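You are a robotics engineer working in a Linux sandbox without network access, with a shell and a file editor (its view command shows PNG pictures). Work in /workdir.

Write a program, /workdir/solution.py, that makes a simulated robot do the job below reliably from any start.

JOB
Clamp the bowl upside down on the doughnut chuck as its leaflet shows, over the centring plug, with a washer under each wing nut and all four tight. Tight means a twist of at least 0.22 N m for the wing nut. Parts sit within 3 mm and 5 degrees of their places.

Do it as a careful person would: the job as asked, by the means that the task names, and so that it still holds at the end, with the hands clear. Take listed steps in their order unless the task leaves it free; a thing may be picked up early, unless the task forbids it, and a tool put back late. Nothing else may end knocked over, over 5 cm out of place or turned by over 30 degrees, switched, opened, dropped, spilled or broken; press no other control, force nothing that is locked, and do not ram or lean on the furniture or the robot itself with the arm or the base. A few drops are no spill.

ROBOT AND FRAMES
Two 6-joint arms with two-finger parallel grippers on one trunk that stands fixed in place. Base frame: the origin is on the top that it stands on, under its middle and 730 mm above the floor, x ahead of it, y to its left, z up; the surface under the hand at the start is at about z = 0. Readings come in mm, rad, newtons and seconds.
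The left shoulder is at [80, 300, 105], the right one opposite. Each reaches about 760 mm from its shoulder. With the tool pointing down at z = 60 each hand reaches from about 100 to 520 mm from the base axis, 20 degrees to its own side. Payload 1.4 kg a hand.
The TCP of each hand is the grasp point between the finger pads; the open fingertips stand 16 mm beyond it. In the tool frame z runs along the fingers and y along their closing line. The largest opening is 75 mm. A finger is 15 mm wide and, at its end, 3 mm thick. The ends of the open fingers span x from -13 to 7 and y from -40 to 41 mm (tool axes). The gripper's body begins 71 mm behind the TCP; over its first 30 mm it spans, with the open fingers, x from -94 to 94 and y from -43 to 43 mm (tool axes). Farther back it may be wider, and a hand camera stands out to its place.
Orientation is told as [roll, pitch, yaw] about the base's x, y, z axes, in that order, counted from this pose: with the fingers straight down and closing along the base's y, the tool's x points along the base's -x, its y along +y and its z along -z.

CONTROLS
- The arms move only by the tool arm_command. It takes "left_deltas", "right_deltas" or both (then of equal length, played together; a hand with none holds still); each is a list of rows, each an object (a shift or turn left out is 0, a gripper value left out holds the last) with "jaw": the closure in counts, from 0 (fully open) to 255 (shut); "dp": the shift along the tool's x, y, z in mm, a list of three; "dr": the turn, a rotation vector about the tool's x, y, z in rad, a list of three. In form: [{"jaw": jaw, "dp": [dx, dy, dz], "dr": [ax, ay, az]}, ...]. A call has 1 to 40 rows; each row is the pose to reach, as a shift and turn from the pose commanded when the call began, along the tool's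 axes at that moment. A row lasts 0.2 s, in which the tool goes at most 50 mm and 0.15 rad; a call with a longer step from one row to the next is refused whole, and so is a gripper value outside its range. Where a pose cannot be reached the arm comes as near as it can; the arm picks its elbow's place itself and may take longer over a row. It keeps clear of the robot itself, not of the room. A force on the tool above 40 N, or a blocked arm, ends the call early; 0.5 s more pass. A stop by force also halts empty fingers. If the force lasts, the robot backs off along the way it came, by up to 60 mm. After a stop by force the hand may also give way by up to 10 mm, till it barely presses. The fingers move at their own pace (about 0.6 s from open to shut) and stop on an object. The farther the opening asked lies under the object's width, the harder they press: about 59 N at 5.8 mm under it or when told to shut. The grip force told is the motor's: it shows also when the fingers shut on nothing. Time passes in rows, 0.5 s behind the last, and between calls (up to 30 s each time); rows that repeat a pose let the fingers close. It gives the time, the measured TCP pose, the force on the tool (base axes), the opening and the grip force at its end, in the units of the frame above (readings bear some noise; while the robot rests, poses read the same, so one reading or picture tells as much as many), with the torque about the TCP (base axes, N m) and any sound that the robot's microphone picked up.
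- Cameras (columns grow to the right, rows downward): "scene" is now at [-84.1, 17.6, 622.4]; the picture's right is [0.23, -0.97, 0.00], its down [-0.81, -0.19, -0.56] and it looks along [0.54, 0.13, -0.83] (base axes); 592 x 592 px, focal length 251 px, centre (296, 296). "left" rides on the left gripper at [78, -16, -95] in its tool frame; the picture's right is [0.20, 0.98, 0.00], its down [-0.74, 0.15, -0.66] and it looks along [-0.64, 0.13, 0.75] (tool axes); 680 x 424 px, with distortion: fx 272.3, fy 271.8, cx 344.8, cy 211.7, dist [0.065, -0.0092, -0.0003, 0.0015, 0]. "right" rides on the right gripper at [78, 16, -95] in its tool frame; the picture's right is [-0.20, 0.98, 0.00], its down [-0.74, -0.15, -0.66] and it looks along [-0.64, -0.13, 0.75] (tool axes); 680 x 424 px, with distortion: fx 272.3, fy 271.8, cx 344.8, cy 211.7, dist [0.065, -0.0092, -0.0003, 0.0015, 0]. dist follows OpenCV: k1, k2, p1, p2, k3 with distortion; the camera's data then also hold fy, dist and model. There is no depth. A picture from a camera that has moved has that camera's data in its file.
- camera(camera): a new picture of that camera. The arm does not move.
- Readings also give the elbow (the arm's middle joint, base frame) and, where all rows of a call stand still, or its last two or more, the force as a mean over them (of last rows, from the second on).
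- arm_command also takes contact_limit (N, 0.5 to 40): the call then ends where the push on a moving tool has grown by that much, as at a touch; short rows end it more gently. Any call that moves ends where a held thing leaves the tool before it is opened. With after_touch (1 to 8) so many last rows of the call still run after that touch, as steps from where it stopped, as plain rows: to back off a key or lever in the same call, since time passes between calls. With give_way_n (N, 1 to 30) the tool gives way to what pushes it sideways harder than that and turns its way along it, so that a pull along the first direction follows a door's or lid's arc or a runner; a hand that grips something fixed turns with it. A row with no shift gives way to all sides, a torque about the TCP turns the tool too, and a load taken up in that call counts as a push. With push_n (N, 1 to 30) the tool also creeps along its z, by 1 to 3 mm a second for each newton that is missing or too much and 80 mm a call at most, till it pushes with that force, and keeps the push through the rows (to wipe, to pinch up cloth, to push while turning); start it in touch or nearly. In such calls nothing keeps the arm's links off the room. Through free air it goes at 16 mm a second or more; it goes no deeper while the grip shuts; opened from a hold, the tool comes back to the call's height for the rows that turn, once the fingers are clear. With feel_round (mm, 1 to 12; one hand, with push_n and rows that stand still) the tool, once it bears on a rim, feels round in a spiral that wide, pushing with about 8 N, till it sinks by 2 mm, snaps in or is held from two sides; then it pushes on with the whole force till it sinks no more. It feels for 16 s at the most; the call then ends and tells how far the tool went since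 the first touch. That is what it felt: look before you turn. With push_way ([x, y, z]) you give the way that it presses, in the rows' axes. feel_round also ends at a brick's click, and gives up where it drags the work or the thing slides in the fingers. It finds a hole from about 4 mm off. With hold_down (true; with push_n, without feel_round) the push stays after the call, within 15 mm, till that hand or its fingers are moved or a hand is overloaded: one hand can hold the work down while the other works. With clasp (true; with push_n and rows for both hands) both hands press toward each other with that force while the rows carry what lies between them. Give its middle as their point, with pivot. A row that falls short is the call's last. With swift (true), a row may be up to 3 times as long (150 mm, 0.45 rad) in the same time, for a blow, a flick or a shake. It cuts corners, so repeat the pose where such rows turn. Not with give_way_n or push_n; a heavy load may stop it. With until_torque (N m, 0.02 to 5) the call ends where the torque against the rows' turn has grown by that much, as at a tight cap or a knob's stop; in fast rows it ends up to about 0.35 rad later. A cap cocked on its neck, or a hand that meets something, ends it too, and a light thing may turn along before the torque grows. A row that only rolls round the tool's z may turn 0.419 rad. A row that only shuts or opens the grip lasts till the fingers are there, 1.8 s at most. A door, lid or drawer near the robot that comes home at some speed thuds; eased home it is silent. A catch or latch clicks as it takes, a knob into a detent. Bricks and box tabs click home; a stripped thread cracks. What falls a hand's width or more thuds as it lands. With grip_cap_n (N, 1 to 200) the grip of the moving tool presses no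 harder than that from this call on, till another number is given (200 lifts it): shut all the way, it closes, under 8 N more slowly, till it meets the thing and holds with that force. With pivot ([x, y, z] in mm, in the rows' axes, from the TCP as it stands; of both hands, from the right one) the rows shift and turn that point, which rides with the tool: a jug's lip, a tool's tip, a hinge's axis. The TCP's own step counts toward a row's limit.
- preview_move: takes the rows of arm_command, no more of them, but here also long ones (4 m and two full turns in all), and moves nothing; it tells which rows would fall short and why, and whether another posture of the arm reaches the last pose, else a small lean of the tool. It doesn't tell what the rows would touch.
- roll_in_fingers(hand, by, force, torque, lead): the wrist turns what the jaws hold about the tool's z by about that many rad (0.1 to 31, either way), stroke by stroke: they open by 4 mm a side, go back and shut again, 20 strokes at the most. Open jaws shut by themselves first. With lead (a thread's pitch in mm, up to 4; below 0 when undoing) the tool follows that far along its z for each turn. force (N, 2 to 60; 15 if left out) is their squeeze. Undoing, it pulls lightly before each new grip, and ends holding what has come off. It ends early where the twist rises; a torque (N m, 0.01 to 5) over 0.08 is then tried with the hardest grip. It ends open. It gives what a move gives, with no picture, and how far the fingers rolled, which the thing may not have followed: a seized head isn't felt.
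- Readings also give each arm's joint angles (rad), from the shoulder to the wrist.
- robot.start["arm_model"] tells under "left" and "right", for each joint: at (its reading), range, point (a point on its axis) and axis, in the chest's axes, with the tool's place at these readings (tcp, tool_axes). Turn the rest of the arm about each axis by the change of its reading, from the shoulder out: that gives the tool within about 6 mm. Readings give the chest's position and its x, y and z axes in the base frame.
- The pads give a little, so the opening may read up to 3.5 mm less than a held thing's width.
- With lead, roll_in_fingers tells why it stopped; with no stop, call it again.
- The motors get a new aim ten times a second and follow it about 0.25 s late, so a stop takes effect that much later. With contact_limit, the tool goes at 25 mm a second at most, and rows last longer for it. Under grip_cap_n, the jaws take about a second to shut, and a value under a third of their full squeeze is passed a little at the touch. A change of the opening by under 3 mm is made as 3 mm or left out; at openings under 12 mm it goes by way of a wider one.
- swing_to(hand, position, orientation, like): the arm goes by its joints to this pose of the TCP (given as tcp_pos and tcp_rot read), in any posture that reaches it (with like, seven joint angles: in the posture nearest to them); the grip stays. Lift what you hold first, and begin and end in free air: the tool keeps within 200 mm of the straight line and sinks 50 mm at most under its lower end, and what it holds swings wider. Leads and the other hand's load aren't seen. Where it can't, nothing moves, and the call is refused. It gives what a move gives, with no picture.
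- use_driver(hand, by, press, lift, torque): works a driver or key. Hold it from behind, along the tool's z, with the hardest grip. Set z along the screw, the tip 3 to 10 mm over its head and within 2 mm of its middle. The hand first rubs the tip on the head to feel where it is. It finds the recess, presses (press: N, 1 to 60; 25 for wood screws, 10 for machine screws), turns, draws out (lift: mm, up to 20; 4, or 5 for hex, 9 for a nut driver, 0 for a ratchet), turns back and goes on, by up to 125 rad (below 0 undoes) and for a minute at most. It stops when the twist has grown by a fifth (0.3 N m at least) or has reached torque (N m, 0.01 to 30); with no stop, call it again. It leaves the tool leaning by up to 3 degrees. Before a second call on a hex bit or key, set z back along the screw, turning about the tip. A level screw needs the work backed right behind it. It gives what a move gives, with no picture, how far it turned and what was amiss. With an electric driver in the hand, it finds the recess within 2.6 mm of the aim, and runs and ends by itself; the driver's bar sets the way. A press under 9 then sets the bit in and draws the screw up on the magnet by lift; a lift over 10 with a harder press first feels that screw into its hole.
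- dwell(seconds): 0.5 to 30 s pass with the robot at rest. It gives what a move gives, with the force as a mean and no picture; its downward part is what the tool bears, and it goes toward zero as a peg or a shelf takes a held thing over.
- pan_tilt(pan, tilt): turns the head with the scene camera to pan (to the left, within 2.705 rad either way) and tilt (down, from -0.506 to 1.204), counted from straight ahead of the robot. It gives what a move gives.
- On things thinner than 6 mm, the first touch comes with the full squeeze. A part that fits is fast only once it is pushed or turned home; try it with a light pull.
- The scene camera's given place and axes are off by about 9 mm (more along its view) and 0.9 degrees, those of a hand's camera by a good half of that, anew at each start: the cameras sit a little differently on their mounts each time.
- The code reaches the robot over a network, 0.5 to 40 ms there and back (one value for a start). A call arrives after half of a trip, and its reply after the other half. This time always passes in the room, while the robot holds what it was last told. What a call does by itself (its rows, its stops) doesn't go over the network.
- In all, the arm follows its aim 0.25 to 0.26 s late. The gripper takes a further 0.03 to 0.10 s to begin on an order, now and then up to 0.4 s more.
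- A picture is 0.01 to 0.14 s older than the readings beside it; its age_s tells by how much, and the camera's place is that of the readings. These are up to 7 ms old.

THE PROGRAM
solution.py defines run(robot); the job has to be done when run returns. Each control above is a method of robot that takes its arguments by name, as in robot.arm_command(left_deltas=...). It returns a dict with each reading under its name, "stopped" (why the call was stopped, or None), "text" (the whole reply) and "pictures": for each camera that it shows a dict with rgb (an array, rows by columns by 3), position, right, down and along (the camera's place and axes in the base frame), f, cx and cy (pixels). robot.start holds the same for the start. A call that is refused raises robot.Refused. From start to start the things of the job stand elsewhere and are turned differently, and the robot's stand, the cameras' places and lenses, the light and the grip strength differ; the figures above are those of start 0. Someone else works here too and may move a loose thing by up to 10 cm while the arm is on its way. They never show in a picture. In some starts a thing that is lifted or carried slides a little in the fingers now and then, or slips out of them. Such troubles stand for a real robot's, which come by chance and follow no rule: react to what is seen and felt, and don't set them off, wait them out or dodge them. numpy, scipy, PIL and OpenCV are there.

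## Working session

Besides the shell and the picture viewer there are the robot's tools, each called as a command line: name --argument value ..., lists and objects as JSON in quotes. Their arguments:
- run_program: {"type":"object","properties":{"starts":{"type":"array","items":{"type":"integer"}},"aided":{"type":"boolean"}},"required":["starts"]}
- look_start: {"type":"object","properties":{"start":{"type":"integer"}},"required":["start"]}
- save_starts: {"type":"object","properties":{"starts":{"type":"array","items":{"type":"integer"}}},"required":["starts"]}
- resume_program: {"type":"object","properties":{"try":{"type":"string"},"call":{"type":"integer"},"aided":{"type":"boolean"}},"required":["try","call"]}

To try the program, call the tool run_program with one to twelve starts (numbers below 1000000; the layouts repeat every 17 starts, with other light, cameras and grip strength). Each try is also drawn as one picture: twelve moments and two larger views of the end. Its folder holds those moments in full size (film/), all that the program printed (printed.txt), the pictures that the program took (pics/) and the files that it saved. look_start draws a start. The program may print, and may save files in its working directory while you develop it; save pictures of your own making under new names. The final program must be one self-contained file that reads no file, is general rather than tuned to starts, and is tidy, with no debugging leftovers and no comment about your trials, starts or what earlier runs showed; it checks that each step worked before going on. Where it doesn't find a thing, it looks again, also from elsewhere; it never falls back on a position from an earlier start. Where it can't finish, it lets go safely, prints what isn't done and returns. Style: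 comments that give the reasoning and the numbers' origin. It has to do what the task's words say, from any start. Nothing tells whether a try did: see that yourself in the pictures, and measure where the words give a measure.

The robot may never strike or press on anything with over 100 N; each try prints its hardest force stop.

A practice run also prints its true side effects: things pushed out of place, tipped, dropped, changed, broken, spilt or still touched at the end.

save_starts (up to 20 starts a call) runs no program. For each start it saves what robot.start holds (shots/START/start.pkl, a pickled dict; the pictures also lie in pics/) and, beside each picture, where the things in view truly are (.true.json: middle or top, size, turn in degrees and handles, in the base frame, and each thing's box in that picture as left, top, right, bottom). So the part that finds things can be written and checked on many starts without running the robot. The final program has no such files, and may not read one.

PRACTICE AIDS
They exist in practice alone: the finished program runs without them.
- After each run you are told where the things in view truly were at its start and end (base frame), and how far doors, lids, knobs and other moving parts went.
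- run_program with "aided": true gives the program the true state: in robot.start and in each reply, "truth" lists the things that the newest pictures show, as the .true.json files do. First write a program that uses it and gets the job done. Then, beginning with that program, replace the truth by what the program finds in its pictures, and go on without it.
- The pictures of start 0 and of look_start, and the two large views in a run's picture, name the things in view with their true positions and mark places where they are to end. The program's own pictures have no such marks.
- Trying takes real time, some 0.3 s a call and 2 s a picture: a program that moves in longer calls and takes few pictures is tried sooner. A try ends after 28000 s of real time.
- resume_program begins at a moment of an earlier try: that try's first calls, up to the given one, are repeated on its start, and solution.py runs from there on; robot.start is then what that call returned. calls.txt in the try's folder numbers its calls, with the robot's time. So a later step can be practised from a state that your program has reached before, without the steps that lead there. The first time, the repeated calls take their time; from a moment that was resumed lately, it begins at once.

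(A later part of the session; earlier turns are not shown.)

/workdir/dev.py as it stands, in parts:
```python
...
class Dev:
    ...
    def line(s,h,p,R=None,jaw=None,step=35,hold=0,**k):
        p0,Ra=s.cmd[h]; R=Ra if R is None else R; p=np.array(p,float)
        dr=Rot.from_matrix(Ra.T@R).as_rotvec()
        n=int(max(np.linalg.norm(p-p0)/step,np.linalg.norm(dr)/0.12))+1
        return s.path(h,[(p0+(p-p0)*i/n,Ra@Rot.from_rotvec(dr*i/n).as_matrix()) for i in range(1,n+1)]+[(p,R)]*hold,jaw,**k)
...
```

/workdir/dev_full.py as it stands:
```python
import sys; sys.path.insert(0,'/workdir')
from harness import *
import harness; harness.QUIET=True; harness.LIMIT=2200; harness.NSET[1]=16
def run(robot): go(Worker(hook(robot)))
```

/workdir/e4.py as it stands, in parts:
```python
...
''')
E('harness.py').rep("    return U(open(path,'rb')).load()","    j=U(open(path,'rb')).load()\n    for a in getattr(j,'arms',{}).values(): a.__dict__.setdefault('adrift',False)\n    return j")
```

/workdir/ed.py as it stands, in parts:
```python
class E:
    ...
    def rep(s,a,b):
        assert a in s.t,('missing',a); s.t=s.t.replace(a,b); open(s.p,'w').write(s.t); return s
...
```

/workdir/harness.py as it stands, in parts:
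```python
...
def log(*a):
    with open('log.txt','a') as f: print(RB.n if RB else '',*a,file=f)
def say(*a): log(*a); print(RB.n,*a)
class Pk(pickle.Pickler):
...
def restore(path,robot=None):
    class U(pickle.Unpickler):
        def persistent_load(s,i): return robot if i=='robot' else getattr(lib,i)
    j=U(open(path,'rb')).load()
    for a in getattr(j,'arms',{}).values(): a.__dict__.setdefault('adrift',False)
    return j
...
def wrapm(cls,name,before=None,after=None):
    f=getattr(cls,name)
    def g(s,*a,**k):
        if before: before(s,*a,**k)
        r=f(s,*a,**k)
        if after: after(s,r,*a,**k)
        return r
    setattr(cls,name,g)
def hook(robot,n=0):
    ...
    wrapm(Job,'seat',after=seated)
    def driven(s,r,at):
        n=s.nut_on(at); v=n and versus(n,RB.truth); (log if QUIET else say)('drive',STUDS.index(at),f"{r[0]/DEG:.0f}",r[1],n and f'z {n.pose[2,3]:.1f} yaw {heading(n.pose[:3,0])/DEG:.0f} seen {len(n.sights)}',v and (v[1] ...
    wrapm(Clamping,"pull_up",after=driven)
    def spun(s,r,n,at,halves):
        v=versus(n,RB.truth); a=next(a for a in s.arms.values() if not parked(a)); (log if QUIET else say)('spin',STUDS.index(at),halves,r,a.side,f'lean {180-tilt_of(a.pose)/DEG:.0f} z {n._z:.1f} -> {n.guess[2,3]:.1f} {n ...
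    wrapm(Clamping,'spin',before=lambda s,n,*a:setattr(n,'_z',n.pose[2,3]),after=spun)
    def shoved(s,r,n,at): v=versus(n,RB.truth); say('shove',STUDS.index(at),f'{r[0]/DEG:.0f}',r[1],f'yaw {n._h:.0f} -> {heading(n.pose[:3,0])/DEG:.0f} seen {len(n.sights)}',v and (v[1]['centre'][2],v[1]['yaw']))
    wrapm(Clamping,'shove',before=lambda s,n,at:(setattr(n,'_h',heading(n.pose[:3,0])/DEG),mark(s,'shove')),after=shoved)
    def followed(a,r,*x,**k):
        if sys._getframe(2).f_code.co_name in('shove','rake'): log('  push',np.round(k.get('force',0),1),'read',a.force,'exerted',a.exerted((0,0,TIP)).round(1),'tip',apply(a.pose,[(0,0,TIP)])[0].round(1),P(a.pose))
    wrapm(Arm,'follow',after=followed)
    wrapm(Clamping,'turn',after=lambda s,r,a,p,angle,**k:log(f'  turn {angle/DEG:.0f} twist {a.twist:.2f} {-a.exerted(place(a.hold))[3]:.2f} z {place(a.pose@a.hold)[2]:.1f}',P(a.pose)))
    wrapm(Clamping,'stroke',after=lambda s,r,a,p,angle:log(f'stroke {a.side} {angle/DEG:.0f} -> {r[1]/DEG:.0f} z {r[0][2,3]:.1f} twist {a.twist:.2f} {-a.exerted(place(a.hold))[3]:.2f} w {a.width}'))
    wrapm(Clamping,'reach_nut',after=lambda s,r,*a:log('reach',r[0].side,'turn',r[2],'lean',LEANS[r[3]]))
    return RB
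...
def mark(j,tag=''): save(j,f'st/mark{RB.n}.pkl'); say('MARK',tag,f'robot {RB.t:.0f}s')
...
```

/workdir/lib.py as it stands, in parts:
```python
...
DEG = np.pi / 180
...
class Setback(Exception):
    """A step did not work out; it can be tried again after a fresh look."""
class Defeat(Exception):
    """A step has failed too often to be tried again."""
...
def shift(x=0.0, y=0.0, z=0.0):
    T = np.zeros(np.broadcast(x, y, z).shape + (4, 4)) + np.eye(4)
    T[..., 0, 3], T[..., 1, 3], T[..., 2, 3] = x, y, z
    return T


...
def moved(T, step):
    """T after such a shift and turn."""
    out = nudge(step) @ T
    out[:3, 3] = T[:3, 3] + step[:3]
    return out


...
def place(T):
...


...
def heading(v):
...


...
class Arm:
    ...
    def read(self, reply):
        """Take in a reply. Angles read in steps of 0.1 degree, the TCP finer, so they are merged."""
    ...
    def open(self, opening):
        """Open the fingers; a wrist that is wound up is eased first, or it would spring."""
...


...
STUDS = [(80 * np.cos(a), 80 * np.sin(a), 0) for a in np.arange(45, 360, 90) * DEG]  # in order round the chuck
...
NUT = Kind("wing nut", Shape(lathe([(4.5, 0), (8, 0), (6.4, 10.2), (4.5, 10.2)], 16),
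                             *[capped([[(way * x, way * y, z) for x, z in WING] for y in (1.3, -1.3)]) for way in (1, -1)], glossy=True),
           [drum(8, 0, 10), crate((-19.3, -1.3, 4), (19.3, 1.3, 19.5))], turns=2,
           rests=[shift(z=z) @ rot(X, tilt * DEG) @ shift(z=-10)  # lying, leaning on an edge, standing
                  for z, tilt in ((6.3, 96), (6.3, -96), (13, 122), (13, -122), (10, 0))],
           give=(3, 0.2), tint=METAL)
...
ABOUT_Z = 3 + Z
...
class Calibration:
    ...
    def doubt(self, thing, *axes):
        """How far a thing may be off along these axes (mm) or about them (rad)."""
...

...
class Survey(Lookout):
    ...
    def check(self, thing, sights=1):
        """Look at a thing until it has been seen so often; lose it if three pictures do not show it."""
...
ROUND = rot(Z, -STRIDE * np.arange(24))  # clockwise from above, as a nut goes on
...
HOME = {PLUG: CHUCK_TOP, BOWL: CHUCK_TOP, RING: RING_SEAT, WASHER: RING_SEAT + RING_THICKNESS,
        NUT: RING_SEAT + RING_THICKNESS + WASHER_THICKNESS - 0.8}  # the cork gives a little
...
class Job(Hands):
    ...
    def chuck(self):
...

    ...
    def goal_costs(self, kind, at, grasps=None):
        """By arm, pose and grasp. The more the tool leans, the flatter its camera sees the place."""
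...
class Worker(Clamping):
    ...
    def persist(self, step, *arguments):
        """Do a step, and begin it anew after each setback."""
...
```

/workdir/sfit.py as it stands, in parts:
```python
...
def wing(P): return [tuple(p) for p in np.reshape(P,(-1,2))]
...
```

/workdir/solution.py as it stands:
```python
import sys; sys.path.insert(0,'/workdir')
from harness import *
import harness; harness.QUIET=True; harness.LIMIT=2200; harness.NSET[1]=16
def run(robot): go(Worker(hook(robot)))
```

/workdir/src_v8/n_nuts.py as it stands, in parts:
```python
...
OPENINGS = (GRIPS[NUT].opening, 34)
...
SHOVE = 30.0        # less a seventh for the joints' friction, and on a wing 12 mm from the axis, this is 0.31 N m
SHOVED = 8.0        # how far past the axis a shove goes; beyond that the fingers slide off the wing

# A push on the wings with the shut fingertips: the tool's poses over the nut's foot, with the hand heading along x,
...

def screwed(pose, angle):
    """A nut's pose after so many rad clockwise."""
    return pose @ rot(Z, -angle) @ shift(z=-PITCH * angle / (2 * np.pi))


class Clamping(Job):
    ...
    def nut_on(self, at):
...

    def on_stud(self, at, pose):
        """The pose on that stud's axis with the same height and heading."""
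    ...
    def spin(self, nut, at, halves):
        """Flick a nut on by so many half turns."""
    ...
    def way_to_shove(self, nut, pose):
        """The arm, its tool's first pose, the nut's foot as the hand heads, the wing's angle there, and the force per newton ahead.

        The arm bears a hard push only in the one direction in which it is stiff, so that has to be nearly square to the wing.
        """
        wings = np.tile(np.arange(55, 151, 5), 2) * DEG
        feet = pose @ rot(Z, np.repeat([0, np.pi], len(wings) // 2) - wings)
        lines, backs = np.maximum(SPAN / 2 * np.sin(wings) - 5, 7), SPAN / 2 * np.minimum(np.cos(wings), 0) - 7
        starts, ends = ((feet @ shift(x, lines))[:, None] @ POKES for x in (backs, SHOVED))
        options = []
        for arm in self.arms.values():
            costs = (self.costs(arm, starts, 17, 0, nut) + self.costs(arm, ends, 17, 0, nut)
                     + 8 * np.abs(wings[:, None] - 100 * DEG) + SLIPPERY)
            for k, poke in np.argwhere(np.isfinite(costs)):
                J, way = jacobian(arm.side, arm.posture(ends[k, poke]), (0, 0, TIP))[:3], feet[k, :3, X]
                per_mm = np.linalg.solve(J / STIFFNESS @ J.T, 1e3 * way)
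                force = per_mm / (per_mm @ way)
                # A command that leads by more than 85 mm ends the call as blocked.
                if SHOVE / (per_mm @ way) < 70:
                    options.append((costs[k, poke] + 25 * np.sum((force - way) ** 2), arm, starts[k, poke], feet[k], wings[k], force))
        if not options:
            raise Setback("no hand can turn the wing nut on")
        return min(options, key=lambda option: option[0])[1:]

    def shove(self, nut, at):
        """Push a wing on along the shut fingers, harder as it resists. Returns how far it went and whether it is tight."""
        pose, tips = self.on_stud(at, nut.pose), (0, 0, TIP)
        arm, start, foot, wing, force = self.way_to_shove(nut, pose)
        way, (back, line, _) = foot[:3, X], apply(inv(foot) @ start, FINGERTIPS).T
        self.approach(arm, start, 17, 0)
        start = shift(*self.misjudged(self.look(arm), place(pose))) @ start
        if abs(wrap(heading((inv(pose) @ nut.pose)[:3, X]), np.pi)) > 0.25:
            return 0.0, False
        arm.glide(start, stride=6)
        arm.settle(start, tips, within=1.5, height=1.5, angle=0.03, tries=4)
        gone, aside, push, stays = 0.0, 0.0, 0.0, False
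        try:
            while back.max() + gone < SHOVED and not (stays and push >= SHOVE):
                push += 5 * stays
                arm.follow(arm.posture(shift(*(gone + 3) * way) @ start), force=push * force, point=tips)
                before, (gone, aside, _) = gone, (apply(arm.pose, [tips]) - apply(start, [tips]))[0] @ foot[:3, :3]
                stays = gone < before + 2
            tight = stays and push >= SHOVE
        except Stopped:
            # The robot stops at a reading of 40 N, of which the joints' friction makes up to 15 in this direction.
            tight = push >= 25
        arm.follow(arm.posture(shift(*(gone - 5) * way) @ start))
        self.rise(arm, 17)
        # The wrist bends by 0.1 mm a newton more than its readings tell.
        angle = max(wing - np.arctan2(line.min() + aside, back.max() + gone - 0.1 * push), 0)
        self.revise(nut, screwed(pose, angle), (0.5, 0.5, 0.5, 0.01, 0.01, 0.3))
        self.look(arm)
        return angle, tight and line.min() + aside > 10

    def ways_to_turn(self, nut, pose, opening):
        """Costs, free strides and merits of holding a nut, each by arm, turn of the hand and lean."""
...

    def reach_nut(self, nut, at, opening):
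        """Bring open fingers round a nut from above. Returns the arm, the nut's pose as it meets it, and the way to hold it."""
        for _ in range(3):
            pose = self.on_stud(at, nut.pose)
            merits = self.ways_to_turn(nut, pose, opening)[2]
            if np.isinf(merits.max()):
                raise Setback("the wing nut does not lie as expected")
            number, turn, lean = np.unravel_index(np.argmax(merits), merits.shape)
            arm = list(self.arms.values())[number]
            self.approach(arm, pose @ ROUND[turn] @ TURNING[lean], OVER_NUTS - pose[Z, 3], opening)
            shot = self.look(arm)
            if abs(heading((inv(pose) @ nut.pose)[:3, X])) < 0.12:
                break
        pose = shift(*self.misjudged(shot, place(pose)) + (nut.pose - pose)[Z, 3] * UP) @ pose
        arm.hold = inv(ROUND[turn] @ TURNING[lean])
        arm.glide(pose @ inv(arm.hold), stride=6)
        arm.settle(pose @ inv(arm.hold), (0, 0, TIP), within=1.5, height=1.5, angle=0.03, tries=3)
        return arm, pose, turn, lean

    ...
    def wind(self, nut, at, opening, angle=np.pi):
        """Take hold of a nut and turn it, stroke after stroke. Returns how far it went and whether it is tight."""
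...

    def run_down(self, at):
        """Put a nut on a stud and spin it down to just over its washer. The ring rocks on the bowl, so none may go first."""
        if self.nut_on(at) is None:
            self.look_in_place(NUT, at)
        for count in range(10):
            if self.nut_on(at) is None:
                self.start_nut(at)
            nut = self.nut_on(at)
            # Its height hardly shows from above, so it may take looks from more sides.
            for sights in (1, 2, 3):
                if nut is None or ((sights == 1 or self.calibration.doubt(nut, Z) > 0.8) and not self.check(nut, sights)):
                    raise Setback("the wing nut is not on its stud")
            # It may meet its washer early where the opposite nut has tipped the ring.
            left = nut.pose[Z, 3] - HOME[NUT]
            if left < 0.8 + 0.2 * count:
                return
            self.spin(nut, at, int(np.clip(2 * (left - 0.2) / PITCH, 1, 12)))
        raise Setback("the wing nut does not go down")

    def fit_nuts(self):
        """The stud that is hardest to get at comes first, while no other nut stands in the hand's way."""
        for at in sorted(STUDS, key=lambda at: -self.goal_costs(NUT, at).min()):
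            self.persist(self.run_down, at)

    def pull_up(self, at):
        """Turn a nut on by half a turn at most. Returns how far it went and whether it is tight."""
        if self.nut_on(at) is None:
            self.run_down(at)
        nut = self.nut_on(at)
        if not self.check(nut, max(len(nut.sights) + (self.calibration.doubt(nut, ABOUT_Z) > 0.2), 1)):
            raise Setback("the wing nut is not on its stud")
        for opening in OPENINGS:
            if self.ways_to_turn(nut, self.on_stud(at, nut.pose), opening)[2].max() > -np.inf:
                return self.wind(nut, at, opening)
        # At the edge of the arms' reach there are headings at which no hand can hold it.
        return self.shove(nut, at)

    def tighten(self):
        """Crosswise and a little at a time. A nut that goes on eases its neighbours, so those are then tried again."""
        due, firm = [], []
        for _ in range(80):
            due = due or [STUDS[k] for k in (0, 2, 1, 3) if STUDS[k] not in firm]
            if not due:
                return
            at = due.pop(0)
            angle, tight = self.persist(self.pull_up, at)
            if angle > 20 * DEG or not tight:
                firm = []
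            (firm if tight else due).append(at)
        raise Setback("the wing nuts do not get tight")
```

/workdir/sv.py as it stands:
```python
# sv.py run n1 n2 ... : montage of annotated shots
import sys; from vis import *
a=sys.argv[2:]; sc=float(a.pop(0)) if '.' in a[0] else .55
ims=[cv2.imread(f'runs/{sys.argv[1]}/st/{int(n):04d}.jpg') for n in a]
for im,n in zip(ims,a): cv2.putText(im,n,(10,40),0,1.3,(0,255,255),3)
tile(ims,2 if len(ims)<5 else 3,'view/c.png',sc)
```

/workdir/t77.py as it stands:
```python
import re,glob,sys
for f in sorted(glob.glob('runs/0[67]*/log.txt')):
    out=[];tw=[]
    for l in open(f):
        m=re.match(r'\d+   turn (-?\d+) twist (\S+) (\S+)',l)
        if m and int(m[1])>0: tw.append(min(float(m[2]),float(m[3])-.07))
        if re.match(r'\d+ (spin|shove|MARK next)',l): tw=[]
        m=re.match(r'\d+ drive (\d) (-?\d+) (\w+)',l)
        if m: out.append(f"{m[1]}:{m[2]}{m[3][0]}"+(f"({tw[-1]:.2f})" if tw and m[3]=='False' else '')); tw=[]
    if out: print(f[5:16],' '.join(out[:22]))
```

```bash
cd /workdir; python3 - <<'EOF'
from ed import E
e=E('src/n_nuts.py')
e.rep('''SHOVED = 8.0        # how far past the axis a shove goes; beyond that the fingers slide off the wing
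''','''# The ring rests on the bowl 47 mm from its middle and is pulled at 80. Tipped towards a nut, it is a lever that loads
# this nut harder than the opposite one. To let it tip, the other nuts are at first left so much higher.
ROOM_TO_TIP = 1.8
''')
e.rep('''def screwed(pose, angle):''','''def shove_end(line, wing):
    """How far past the nut's axis a shove goes, so far to its left. Beyond that the fingers slide off the wing."""
    return np.maximum(line / np.tan(wing) + 6, 8)


def screwed(pose, angle):''')
e.rep("for x in (backs, SHOVED))","for x in (backs, shove_end(lines, wings)))")
e.rep('''        if not options:
            raise Setback("no hand can turn the wing nut on")
        return min(options, key=lambda option: option[0])[1:]
''','''        return min(options, key=lambda option: option[0])[1:] if options else None
''')
e.rep('''    def shove(self, nut, at):
''','''    def shove(self, nut, at, arm, start, foot, wing, force):
''')
e.rep('''        arm, start, foot, wing, force = self.way_to_shove(nut, pose)
''','')
e.rep("while back.max() + gone < SHOVED and not","while back.max() + gone < shove_end(line.min(), wing) and not")
e.rep('''    def reach_nut(self, nut, at, opening):''','''    def opening_for(self, nut, pose):
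        """The opening with which a hand can come round a nut that lies so, or None."""
        return next((opening for opening in OPENINGS if self.ways_to_turn(nut, pose, opening)[2].max() > -np.inf), None)

    def awkward_studs(self):
        """Those at the edge of the arms' reach, where at many headings no hand can hold a nut."""
        def gaps(at):
            poses = self.chuck.pose @ shift(at[X], at[Y], HOME[NUT]) @ ROUND[:12]
            return sum(self.opening_for(self.nut_on(at), pose) is None for pose in poses)

        return [at for at in STUDS if gaps(at) > 2]

    def reach_nut(self, nut, at, opening):''')
e.rep('''    def run_down(self, at):
        """Put a nut on a stud and spin it down to just over its washer. The ring rocks on the bowl, so none may go first."""''',
'''    def run_down(self, at, spare=0.0):
        """Put a nut on a stud and spin it down to just over its washer, or so much higher."""''')
e.rep("left = nut.pose[Z, 3] - HOME[NUT]\n","left = nut.pose[Z, 3] - HOME[NUT] - spare\n")
s=open('src/n_nuts.py').read()
i=s.index('    def fit_nuts(self):')
s=s[:i]+'''    def fit_nuts(self):
        """The stud that is hardest to get at comes first, while no other nut stands in the hand's way."""
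        awkward = self.awkward_studs()
        for at in sorted(STUDS, key=lambda at: -self.goal_costs(NUT, at).min()):
            self.persist(self.run_down, at, ROOM_TO_TIP if awkward and at not in awkward else 0)

    def nut_seen_on(self, at):
        """The nut on a stud, once a picture has shown how its wings lie."""
        if self.nut_on(at) is None:
            self.run_down(at)
        nut = self.nut_on(at)
        if not self.check(nut, max(len(nut.sights) + (self.calibration.doubt(nut, ABOUT_Z) > 0.2), 1)):
            raise Setback("the wing nut is not on its stud")
        return nut

    def pull_up(self, at):
        """Turn a nut on by half a turn at most, as well as its place allows. Returns how far it went and whether it is tight."""
        nut = self.nut_seen_on(at)
        pose = self.on_stud(at, nut.pose)
        if opening := self.opening_for(nut, pose):
            return self.wind(nut, at, opening)
        if way := self.way_to_shove(nut, pose):
            return self.shove(nut, at, *way)
        self.spin(nut, at, 1)
        return 0.0, False

    def force_down(self, at):
        """Turn an awkward nut on until it is tight, or pictures show that it has withstood three tries. Tells whether it has moved."""
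        headings = []
        for _ in range(16):
            headings.append(heading(self.persist(self.nut_seen_on, at).pose[:3, X]))
            # Seen that flat, a heading is good to about 8 degrees.
            turned_by = np.unwrap(headings, period=np.pi) - headings[0]
            if len(headings) > 3 and np.ptp(turned_by[-4:]) < 20 * DEG:
                return np.ptp(turned_by) > 30 * DEG
            angle, tight = self.persist(self.pull_up, at)
            if tight:
                return np.ptp(turned_by) + angle > 30 * DEG
        return True

    def tighten_crosswise(self, studs):
        """A little at a time. A nut that goes on eases its neighbours, so those are then tried again."""
        due, firm = [], []
        for _ in range(80):
            due = due or [at for at in studs if at not in firm]
            if not due:
                return
            at = due.pop(0)
            angle, tight = self.persist(self.pull_up, at)
            if angle > 20 * DEG or not tight:
                firm = []
            (firm if tight else due).append(at)
        raise Defeat("the wing nuts do not get tight")

    def tighten(self):
        """Awkward nuts go down first and tip the ring, so that the others lever them tight. Then they are tried again."""
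        awkward = self.awkward_studs()
        for at in awkward:
            self.persist(lambda: self.spin(self.nut_seen_on(at), at, 3))
            self.force_down(at)
        for _ in range(5):
            self.tighten_crosswise([STUDS[k] for k in (0, 2, 1, 3) if STUDS[k] not in awkward])
            if not any([self.force_down(at) for at in awkward]):
                return
        raise Defeat("the wing nuts at the edge of reach do not get tight")
'''
open('src/n_nuts.py','w').write(s)
h=E('harness.py')
h.rep("def shoved(s,r,n,at):","def shoved(s,r,n,at,*a):").rep("before=lambda s,n,at:(setattr(n,'_h',heading(n.pose[:3,0])/DEG),mark(s,'shove'))","before=lambda s,n,at,*a:setattr(n,'_h',heading(n.pose[:3,0])/DEG)")
h.rep("    def followed(a,r","    wrapm(Clamping,'force_down',after=lambda s,r,at:(say('forced',STUDS.index(at),r,[s.nut_on(a).pose[2,3].round(1) for a in STUDS if s.nut_on(a)]),mark(s,'forced')))\n    def followed(a,r")
h.rep("say('shove',STUDS","log('shove',STUDS")
EOF
python3 build.py; python3 -V; python3 -c "import numpy; print(numpy.__version__)"; cat > t79.py <<'EOF'
from harness import *
import glob,sys,re
for run in sys.argv[1:]:
  for step in (10,11):
    n=[l.split()[0] for l in open(f'runs/{run}/log.txt') if f'MARK next {step} ' in l]
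    if not n: continue
    j=restore(f'runs/{run}/st/mark{n[0]}.pkl'); l,r=j.arms.values(); l.other,r.other=r,l; t=time.time()
    g=[sum(j.opening_for(j.nut_on(at),p) is None for p in j.chuck.pose@shift(at[0],at[1],HOME[NUT])@ROUND[:12]) for at in STUDS]
    print(run,step,n,place(j.chuck.pose)[:2].round(),g,round(time.time()-t,1),[j.nut_on(at) and j.nut_on(at).pose[2,3].round(1) for at in STUDS])
EOF
python3 t79.py 074_start66 074_start90 071_start51 073_start73 072_start48 070_start44 069_start40 060_start36 060_start42 054_start30 2>&1 | cut -c1-220
```

```text
Python 3.13.15
2.3.5
074_start66 10 ['442'] [636.  56.] [0, 0, 6, 6] 0.9 [None, None, None, None]
074_start66 11 ['805'] [636.  56.] [0, 0, 6, 6] 0.8 [np.float64(94.1), np.float64(94.0), np.float64(94.4), np.float64(94.0)]
074_start90 10 ['243'] [ 203. -388.] [9, 0, 0, 0] 1.0 [None, None, None, None]
074_start90 11 ['721'] [ 203. -387.] [9, 0, 0, 0] 1.0 [np.float64(93.7), np.float64(93.5), np.float64(94.5), np.float64(94.8)]
071_start51 10 ['425'] [636.  55.] [0, 0, 6, 6] 0.9 [None, None, None, None]
071_start51 11 ['889'] [635.  55.] [0, 0, 6, 6] 0.9 [np.float64(94.3), np.float64(94.6), np.float64(93.2), np.float64(94.0)]
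073_start73 10 ['283'] [ 206. -385.] [9, 0, 0, 0] 1.0 [None, None, None, None]
073_start73 11 ['673'] [ 205. -385.] [9, 0, 0, 0] 1.0 [np.float64(93.8), np.float64(94.5), np.float64(93.6), np.float64(94.2)]
072_start48 10 ['303'] [ 304. -387.] [0, 0, 0, 0] 0.9 [None, None, None, None]
072_start48 11 ['653'] [ 304. -387.] [0, 0, 0, 0] 0.9 [np.float64(94.4), np.float64(94.1), np.float64(93.6), np.float64(93.6)]
070_start44 10 ['373'] [ 355. -137.] [0, 0, 0, 0] 1.1 [None, None, None, None]
070_start44 11 ['806'] [ 355. -136.] [0, 0, 0, 0] 1.1 [np.float64(94.9), np.float64(94.1), np.float64(94.3), np.float64(94.7)]
069_start40 10 ['359'] [ 355. -135.] [0, 0, 0, 0] 1.1 [None, None, None, None]
069_start40 11 ['792'] [ 355. -134.] [0, 0, 0, 0] 1.0 [np.float64(94.7), np.float64(94.2), np.float64(93.8), np.float64(94.5)]
060_start36 10 ['257'] [ 304. -185.] [0, 0, 0, 0] 1.1 [None, None, None, None]
060_start36 11 ['342'] [ 304. -185.] [0, 0, 0, 0] 1.1 [np.float64(93.6), None, None, None]
060_start42 10 ['221'] [ 355. -134.] [0, 0, 0, 0] 1.0 [None, None, None, None]
060_start42 11 ['308'] [ 355. -134.] [0, 0, 0, 0] 1.1 [np.float64(94.3), None, None, None]
```

```bash
cd /workdir; python3 - <<'EOF'
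from ed import E
e=E('src/n_nuts.py')
e.rep('''            self.persist(lambda: self.spin(self.nut_seen_on(at), at, 3))
            self.force_down(at)
''','''            with contextlib.suppress(Defeat):
                self.persist(lambda: self.spin(self.nut_seen_on(at), at, 3))
                self.force_down(at)
''')
EOF
python3 build.py; python3 t69.py runs/074_start66/st/mark805.pkl x; sed -n '200,253p' runs/074_start66/log.txt | cut -c1-190
```

```text
[np.float64(7.2), np.float64(9.5), np.float64(25.0), np.float64(20.9)]
0 [579. 112.  94.] flick options 596 0 345 (46, -60) 1.4 0.4
1 [579.  -1.  94.] flick options 782 1 45 (46, -60) 1.4 0.4
2 [692.  -1.  94.] flick options 33 0 325 (58, 75) 2.4 0.2
3 [692. 112.  94.] flick options 63 0 335 (50, 75) 1.7 0.2
254 MARK next 5 after fitting the bowl robot 686s cpu 12s
254 plan left ring [397.77 162.09  18.63] lean 46 w 49.8 -> None
254 close look ring [430.24  99.73  -0.32]
256 look left chuck 0.72 ring  0.52 bowl 0.63 ring 0.87 | miss
258 look left chuck 0.60 leafl 0.50 bowl 0.87 ring 0.64 | miss
260 settle in 1 
264 settle in 3 ADRIFT
265 shut 0.0 34.9 [405.17 161.69  26.6 ] lean 48
268 close look ring [431.17  99.93   0.07]
271 look left chuck 0.61 leafl 0.51 ring  0.70 | miss
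271 close look ring [431.17  99.93   0.07]
273 look left chuck 0.76 ring  0.44 ring 0.51 | miss
273 SETBACK the fingers closed to 0 mm on the ring
275 plan left ring [438.84 165.69  30.54] lean 42 w 49.8 -> None
275 close look ring [455.37  97.8   10.03]
277 look left chuck 0.67 ring  0.65 leafl 0.58 ring 0.85 | miss
279 look left chuck 0.67 leafl 0.50 bowl 0.89 | miss
279 close look ring [460.06  97.76   9.62]
281 look left chuck 0.78 bowl 0.88 ring 0.70 | miss
283 look left chuck 0.65 leafl 0.50 bowl 0.88 | miss
285 settle in 1 
289 settle in 3 
290 shut 0.0 38.1 [440.45 167.6   28.21] lean 45
292 close look ring [459.42  97.64   8.97]
294 look left chuck 0.81 ring  0.63 bowl 0.80 ring 0.87 | miss
294 SETBACK the fingers closed to 0 mm on the ring
296 plan left ring [433.23 149.49  17.32] lean 46 w 49.8 -> None
296 close look ring [464.85  86.45  -0.81]
298 look left chuck 0.73 ring  0.55 bowl 0.83 ring 0.85 | miss
300 look left chuck 0.58 leafl 0.56 bowl 0.87 ring 0.61 | miss
306 settle in 5 
307 settle in 0 
308 shut 50.5 49.8 [433.59 149.41  18.58] lean 46
311 look left leafl 0.53 | miss
311 in hand [ 4.75 -0.06 -0.85] [-2.16  8.27  0.62] vs truth None
318 settle in 6 
319 lower to 98.5 stays 8.0 [ 0.73 -0.57 -1.31  0.15]
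320 rub (0.2, 0.7) [-1.81 -0.09 -1.4 ]
321 rub (0.7, 1.2) [-3.87 -0.04 -1.37]
322 rub (1.2, 1.5) [  7.82 -14.83   3.56]
323 rub (1.5, 0.5) [-6.25 -5.19 -1.48]
324 rub (0.5, 0.3) [-5.07 -3.32 -1.97]
325 lower to 118.5 stays 0.5 [-0.55  0.57  0.58 -0.03]
327 look left leafl 0.50 | miss
327 in hand [-1.42 -0.69 -0.84] [ 5.08 -2.8  -0.06] vs truth None
331 settle in 3 
332 lower to 98.5 stays 6.7 [ 0.95 -0.56 -1.44  0.08]
333 rub (0.2, 0.7) [ -2.23  -3.24 -23.01]
334 lower to 85.0 stays -2.1 [ 1.34  0.49  0.07 -0.22]
338 look left leafl 0.57 bowl 0.64 ring 0.48 | miss
338 close look ring [635.8   55.14  79.06]
340 look left leafl 0.52 bowl 0.69 ring 0.86 | miss
340 seated ring [-0.8  -0.05 79.74] tilt 0.8 None
340 MARK next 6 after fitting the ring robot 818s cpu 12s
```

```bash
cd /workdir; python3 sv.py 074_start66 0.5 256 258 271 273 277 294
```

```text
(no output)
```

View /workdir/view/c.png

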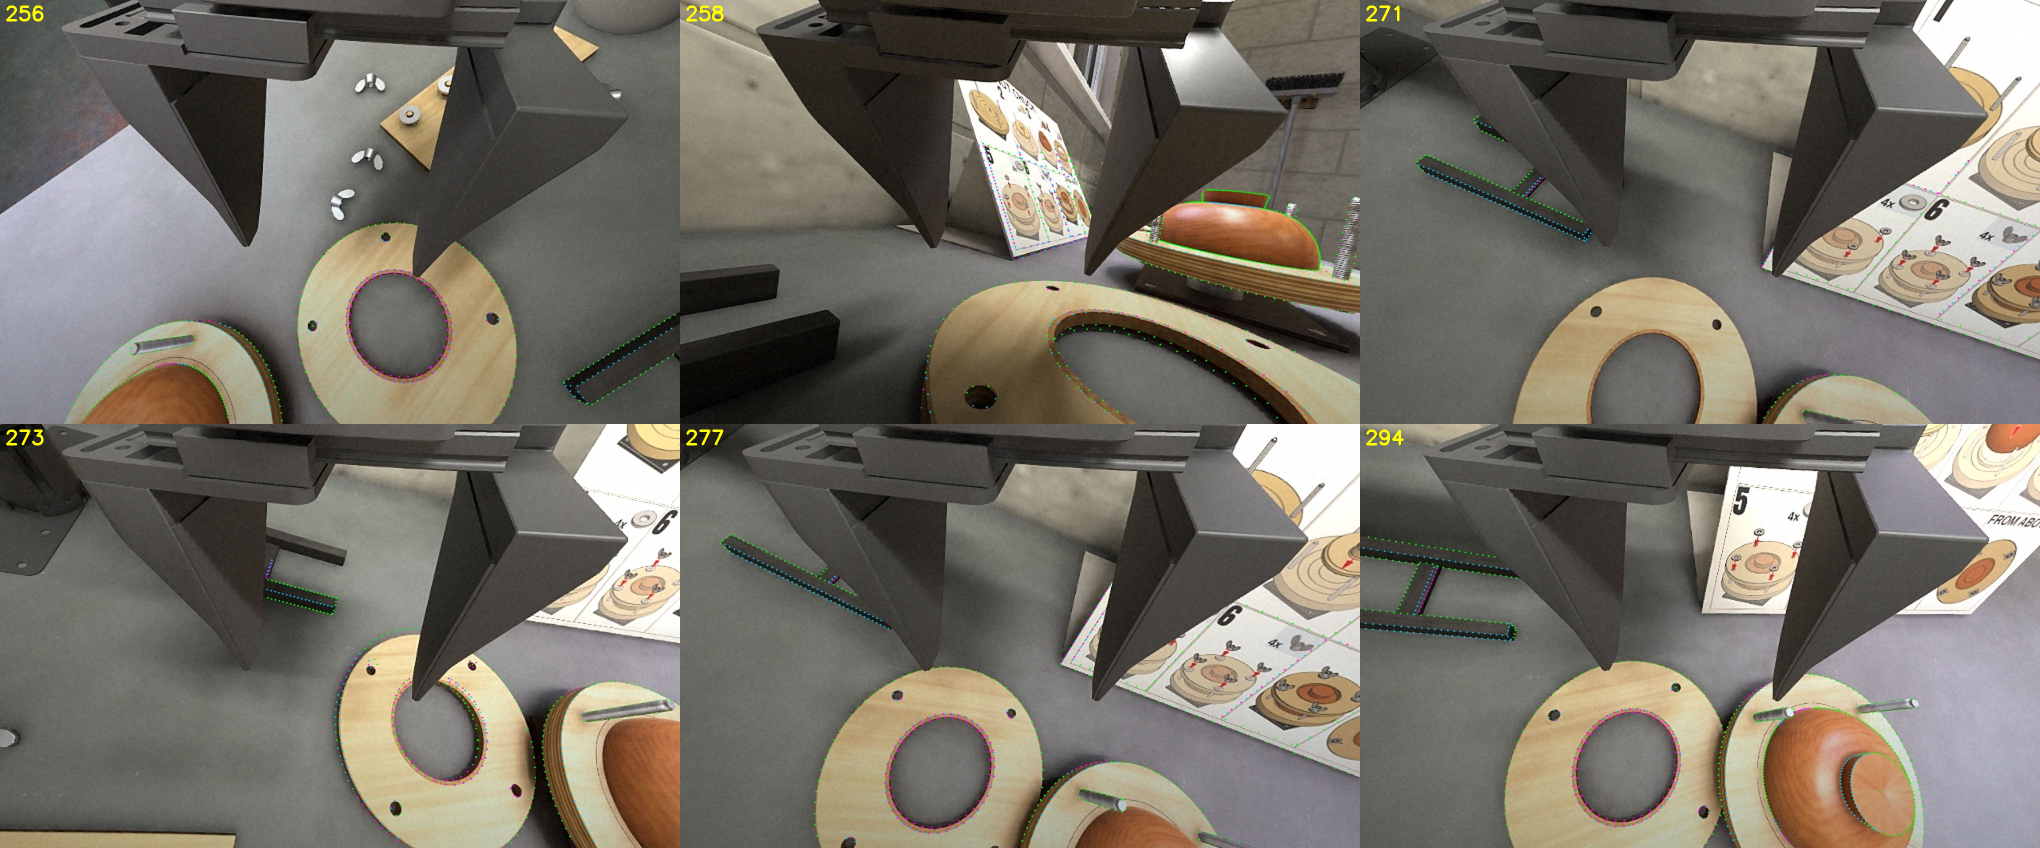

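```bash
cd /workdir; sed -i 's/LIMIT=2200/LIMIT=1900/' dev_full.py; cp dev_full.py solution.py; rm -rf src_v8; cp -r src src_v8
```

```text
(no output)
```

run_program --starts '[107,68]'

```text
start 107: the program ran to its end; ended at 1983 s after 1025 calls; force stops 0; side effects: none; picture: runs/075_start107/film.png
truly, at the start (base frame, mm): centring plug middle [0.0, -549.0, 13.0], turned 157.0 degrees; turned bowl middle [241.0, -631.0, 28.0], turned -84.0 degrees; plywood clamp ring middle [374.0, -143.0, 6.0], turned 162.0 degrees; steel washer middle [91.0, 154.0, 19.0], turned -90.0 degrees; steel washer middle [91.0, 98.0, 19.0], turned -90.0 degrees; steel washer middle [91.0, 42.0, 19.0], turned -90.0 degrees; steel washer middle [91.0, -14.0, 19.0], turned -90.0 degrees; wing nut middle [122.0, 220.0, 6.0], turned 45.0 degrees; wing nut middle [70.0, -81.0, 6.0], turned -41.0 degrees; wing nut middle [160.0, -87.0, 6.0], turned 170.0 degrees; wing nut middle [148.0, -214.0, 6.0], turned -180.0 degrees; ring rest middle [305.0, 100.0, 8.0], turned -90.0 degrees; chuck leaflet middle [470.0, -564.0, 133.0], turned -92.0 degrees; long peg board middle [115.0, 70.0, 11.0], turned -90.0 degrees
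truly, at the end (base frame, mm): turned bowl middle [205.0, -386.0, 76.0], turned -38.0 degrees; plywood clamp ring middle [204.0, -385.0, 86.0], turned -180.0 degrees; steel washer middle [148.0, -442.0, 93.0], turned 180.0 degrees; steel washer middle [261.0, -329.0, 94.0], turned 150.0 degrees; steel washer middle [148.0, -329.0, 92.0], turned -105.0 degrees; steel washer middle [261.0, -442.0, 95.0], turned 19.0 degrees; wing nut middle [262.0, -328.0, 105.0], turned 85.0 degrees; wing nut middle [262.0, -442.0, 106.0], turned -113.0 degrees; wing nut middle [148.0, -328.0, 103.0], turned -159.0 degrees; wing nut middle [148.0, -442.0, 104.0], turned 100.0 degrees; ring rest middle [305.0, 100.0, 8.0], turned -90.0 degrees
111 seated plug [ 0.35 -0.67 47.19] tilt 0.5 None
132 seated bowl [-1.15  1.14 48.94] tilt 0.6 None
153 seated ring [-0.16  0.15 80.17] tilt 0.5 None
170 seated washer [56.69 56.91 91.08] tilt 0.1 None
188 seated washer [-57.15  56.47  92.34] tilt 0.7 None
212 seated washer [-57.27 -57.28  90.24] tilt 0.5 None
232 seated washer [ 55.86 -57.25  91.62] tilt 0.4 None
584 SETBACK the left arm stopped short (out of reach)
682 forced 1 True [np.float64(96.0), np.float64(92.7), np.float64(95.8), np.float64(96.1)]
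682 MARK forced robot 1539s
1024 forced 1 False [np.float64(94.0), np.float64(92.6), np.float64(94.2), np.float64(95.7)]
1024 MARK forced robot 1976s
1025 FINISHED robot 1983s cpu 409s

start 68: the program ran to its end; ended at 2735 s after 1382 calls; force stops 0; side effects: none; picture: runs/075_start68/film.png
truly, at the start (base frame, mm): centring plug middle [771.0, -101.0, 13.0], turned 104.0 degrees; turned bowl middle [768.0, 138.0, 28.0], turned 145.0 degrees; plywood clamp ring middle [302.0, 237.0, 19.0], turned -9.0 degrees; steel washer middle [117.0, -44.0, 19.0], turned 7.0 degrees; steel washer middle [172.0, -37.0, 19.0], turned 7.0 degrees; steel washer middle [228.0, -31.0, 19.0], turned 7.0 degrees; steel washer middle [284.0, -24.0, 19.0], turned 7.0 degrees; wing nut middle [380.0, -68.0, 6.0], turned -85.0 degrees; wing nut middle [450.0, 123.0, 6.0], turned -149.0 degrees; wing nut middle [329.0, -46.0, 6.0], turned 115.0 degrees; wing nut middle [161.0, -109.0, 6.0], turned -162.0 degrees; ring rest middle [222.0, 262.0, 8.0], turned -8.0 degrees; long peg board middle [197.0, -10.0, 11.0], turned 7.0 degrees; chuck leaflet middle [760.0, 334.0, 133.0], turned 0.0 degrees
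truly, at the end (base frame, mm): turned bowl middle [634.0, 56.0, 76.0], turned 131.0 degrees; plywood clamp ring middle [635.0, 55.0, 86.0], turned 0.0 degrees; steel washer middle [692.0, 111.0, 92.0], turned 59.0 degrees; steel washer middle [691.0, -2.0, 91.0], turned -32.0 degrees; wing nut middle [579.0, 112.0, 106.0], turned 132.0 degrees; wing nut middle [579.0, -2.0, 105.0], turned 173.0 degrees; wing nut middle [692.0, 112.0, 103.0], turned 47.0 degrees; wing nut middle [692.0, -2.0, 103.0], turned 32.0 degrees; ring rest middle [222.0, 262.0, 8.0], turned -8.0 degrees
59 plan rake plug [-115.91  -31.06    0.  ]
97 raked [771.68 -97.33  12.54] [array([-117.3 ,  -33.32,    0.01])]
97 MARK raked robot 305s
142 seated plug [-0.41 -0.69 47.8 ] tilt 0.5 None
142 plan rake bowl [-25.57  33.32   0.  ]
180 raked [769.5  141.41  27.72] [array([-24.81,  29.52,   0.16])]
180 MARK raked robot 470s
206 seated bowl [ 0.33 -0.53 49.44] tilt 0.1 None
232 seated ring [ 0.35  0.22 72.23] tilt 0.9 None
257 seated washer [56.59 55.75 89.57] tilt 1.6 None
279 seated washer [-56.83  55.24  89.68] tilt 1.5 None
304 seated washer [-56.72 -57.07  91.55] tilt 0.7 None
331 seated washer [ 56.58 -58.13  90.18] tilt 0.6 None
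898 forced 2 True [np.float64(95.7), np.float64(97.3), np.float64(93.3), np.float64(92.7)]
898 MARK forced robot 2124s
1003 forced 3 True [np.float64(96.2), np.float64(97.3), np.float64(92.7), np.float64(92.3)]
1003 MARK forced robot 2272s
1035 SETBACK the fingers have slipped off the wing nut
1071 SETBACK the fingers have slipped off the wing nut
1183 SETBACK the fingers have slipped off the wing nut
1371 forced 2 False [np.float64(95.6), np.float64(95.1), np.float64(92.7), np.float64(92.5)]
1371 MARK forced robot 2717s
1381 forced 3 False [np.float64(95.5), np.float64(95.1), np.float64(92.6), np.float64(93.0)]
1381 MARK forced robot 2730s
1382 FINISHED robot 2735s cpu 295s
```

```bash
cd /workdir; python3 t77.py | tail -2 | cut -c1-400; for r in 075_start107 075_start68; do echo $r; grep -n "drive\|SETBACK\|forced [0-9]" runs/$r/log.txt | cut -d: -f2- | cut -c1-70 | paste - - | head -40; done
```

```text
075_start10 1:30F(0.05) 1:15F(0.12) 1:7F 1:17F 1:11T 0:180F(0.06) 2:180F(0.06) 3:180F(0.26) 0:180F(0.07) 2:180F(0.03) 3:91T 0:180F(0.04) 2:180F(0.14) 0:93T 2:11T 3:23T 0:7T 2:11T 1:0F 1:0F 1:0T
075_start68 2:0F 2:20F 2:121F 2:87F 2:60F(0.22) 2:22F 2:13F 2:21F 3:11F 3:60F(0.16) 3:0F 3:15F(0.13) 3:0F 3:59F 3:36F 3:10T 0:15F(0.17) 1:105F(0.08) 0:15F(0.49) 1:120F(0.30) 0:35T 1:60F(0.49)
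075_start107
584 SETBACK the left arm stopped short (out of reach)	600 drive 1 30 False z 92.6 yaw -104 seen 1 None
617 drive 1 15 False z 92.5 yaw -124 seen 1 None	636 drive 1 7 False z 92.4 yaw -125 seen 1 None
660 drive 1 17 False z 92.6 yaw -133 seen 1 None	682 drive 1 11 True z 92.7 yaw -153 seen 1 None
682 forced 1 True [np.float64(96.0), np.float64(92.7), np.float64(95.8	708 drive 0 180 False z 95.5 yaw 3 seen 1 None
736 drive 2 180 False z 95.3 yaw 108 seen 1 None	761 drive 3 180 False z 95.7 yaw 173 seen 1 None
785 drive 0 180 False z 94.9 yaw -179 seen 1 None	813 drive 2 180 False z 94.7 yaw -71 seen 1 None
846 drive 3 91 True z 95.5 yaw 87 seen 1 None	870 drive 0 180 False z 94.4 yaw -1 seen 1 None
891 drive 2 180 False z 94.2 yaw 110 seen 1 None	920 drive 0 93 True z 94.1 yaw -91 seen 1 None
932 drive 2 11 True z 94.2 yaw 104 seen 1 None	947 drive 3 23 True z 95.4 yaw 67 seen 1 None
958 drive 0 7 True z 94.1 yaw -95 seen 1 None	970 drive 2 11 True z 94.0 yaw 99 seen 1 None
988 drive 1 0 False z 92.6 yaw -155 seen 1 None	1006 drive 1 0 False z 92.7 yaw -154 seen 1 None
1024 drive 1 0 True z 92.6 yaw -157 seen 1 None	1024 forced 1 False [np.float64(94.0), np.float64(92.6), np.float64(94
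075_start68
785 drive 2 0 False z 92.6 yaw 33 seen 1 None	802 drive 2 20 False z 92.6 yaw 13 seen 0 None
821 drive 2 121 False z 92.8 yaw 10 seen 1 None	837 drive 2 87 False z 92.6 yaw -72 seen 1 None
851 drive 2 60 False z 92.6 yaw -130 seen 1 None	868 drive 2 22 False z 92.6 yaw -152 seen 0 None
884 drive 2 13 False z 93.0 yaw -145 seen 1 None	895 drive 2 21 False z 92.9 yaw -165 seen 0 None
898 forced 2 True [np.float64(95.7), np.float64(97.3), np.float64(93.3	919 drive 3 11 False z 92.8 yaw 21 seen 1 None
930 drive 3 60 False z 92.8 yaw -59 seen 1 None	932 drive 3 0 False z 92.8 yaw -33 seen 1 None
942 drive 3 15 False z 92.7 yaw -57 seen 1 None	958 drive 3 0 False z 92.7 yaw -49 seen 1 None
974 drive 3 59 False z 92.2 yaw -97 seen 1 None	990 drive 3 36 False z 92.1 yaw -133 seen 0 None
1003 drive 3 10 True z 92.3 yaw -126 seen 1 None	1003 forced 3 True [np.float64(96.2), np.float64(97.3), np.float64(92.
1035 SETBACK the fingers have slipped off the wing nut	1071 SETBACK the fingers have slipped off the wing nut
1093 drive 0 15 False z 96.3 yaw -39 seen 1 None	1114 drive 1 105 False z 97.1 yaw 114 seen 1 None
1129 drive 0 15 False z 96.2 yaw -54 seen 0 None	1157 drive 1 120 False z 96.1 yaw -2 seen 1 None
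1183 SETBACK the fingers have slipped off the wing nut	1210 drive 0 35 True z 96.0 yaw -126 seen 1 None
1234 drive 1 60 False z 95.5 yaw -55 seen 1 None	1250 drive 1 78 True z 95.4 yaw -133 seen 1 None
1290 drive 0 115 True z 95.5 yaw 119 seen 0 None	1311 drive 1 59 True z 95.1 yaw 171 seen 1 None
1321 drive 0 3 True z 95.6 yaw 131 seen 1 None	1336 drive 2 9 False z 92.8 yaw -147 seen 1 None
1352 drive 2 14 False z 92.7 yaw -161 seen 0 None	1371 drive 2 12 False z 92.7 yaw -146 seen 1 None
1371 forced 2 False [np.float64(95.6), np.float64(95.1), np.float64(92	1381 drive 3 3 True z 93.0 yaw -134 seen 1 None
1381 forced 3 False [np.float64(95.5), np.float64(95.1), np.float64(92	
```

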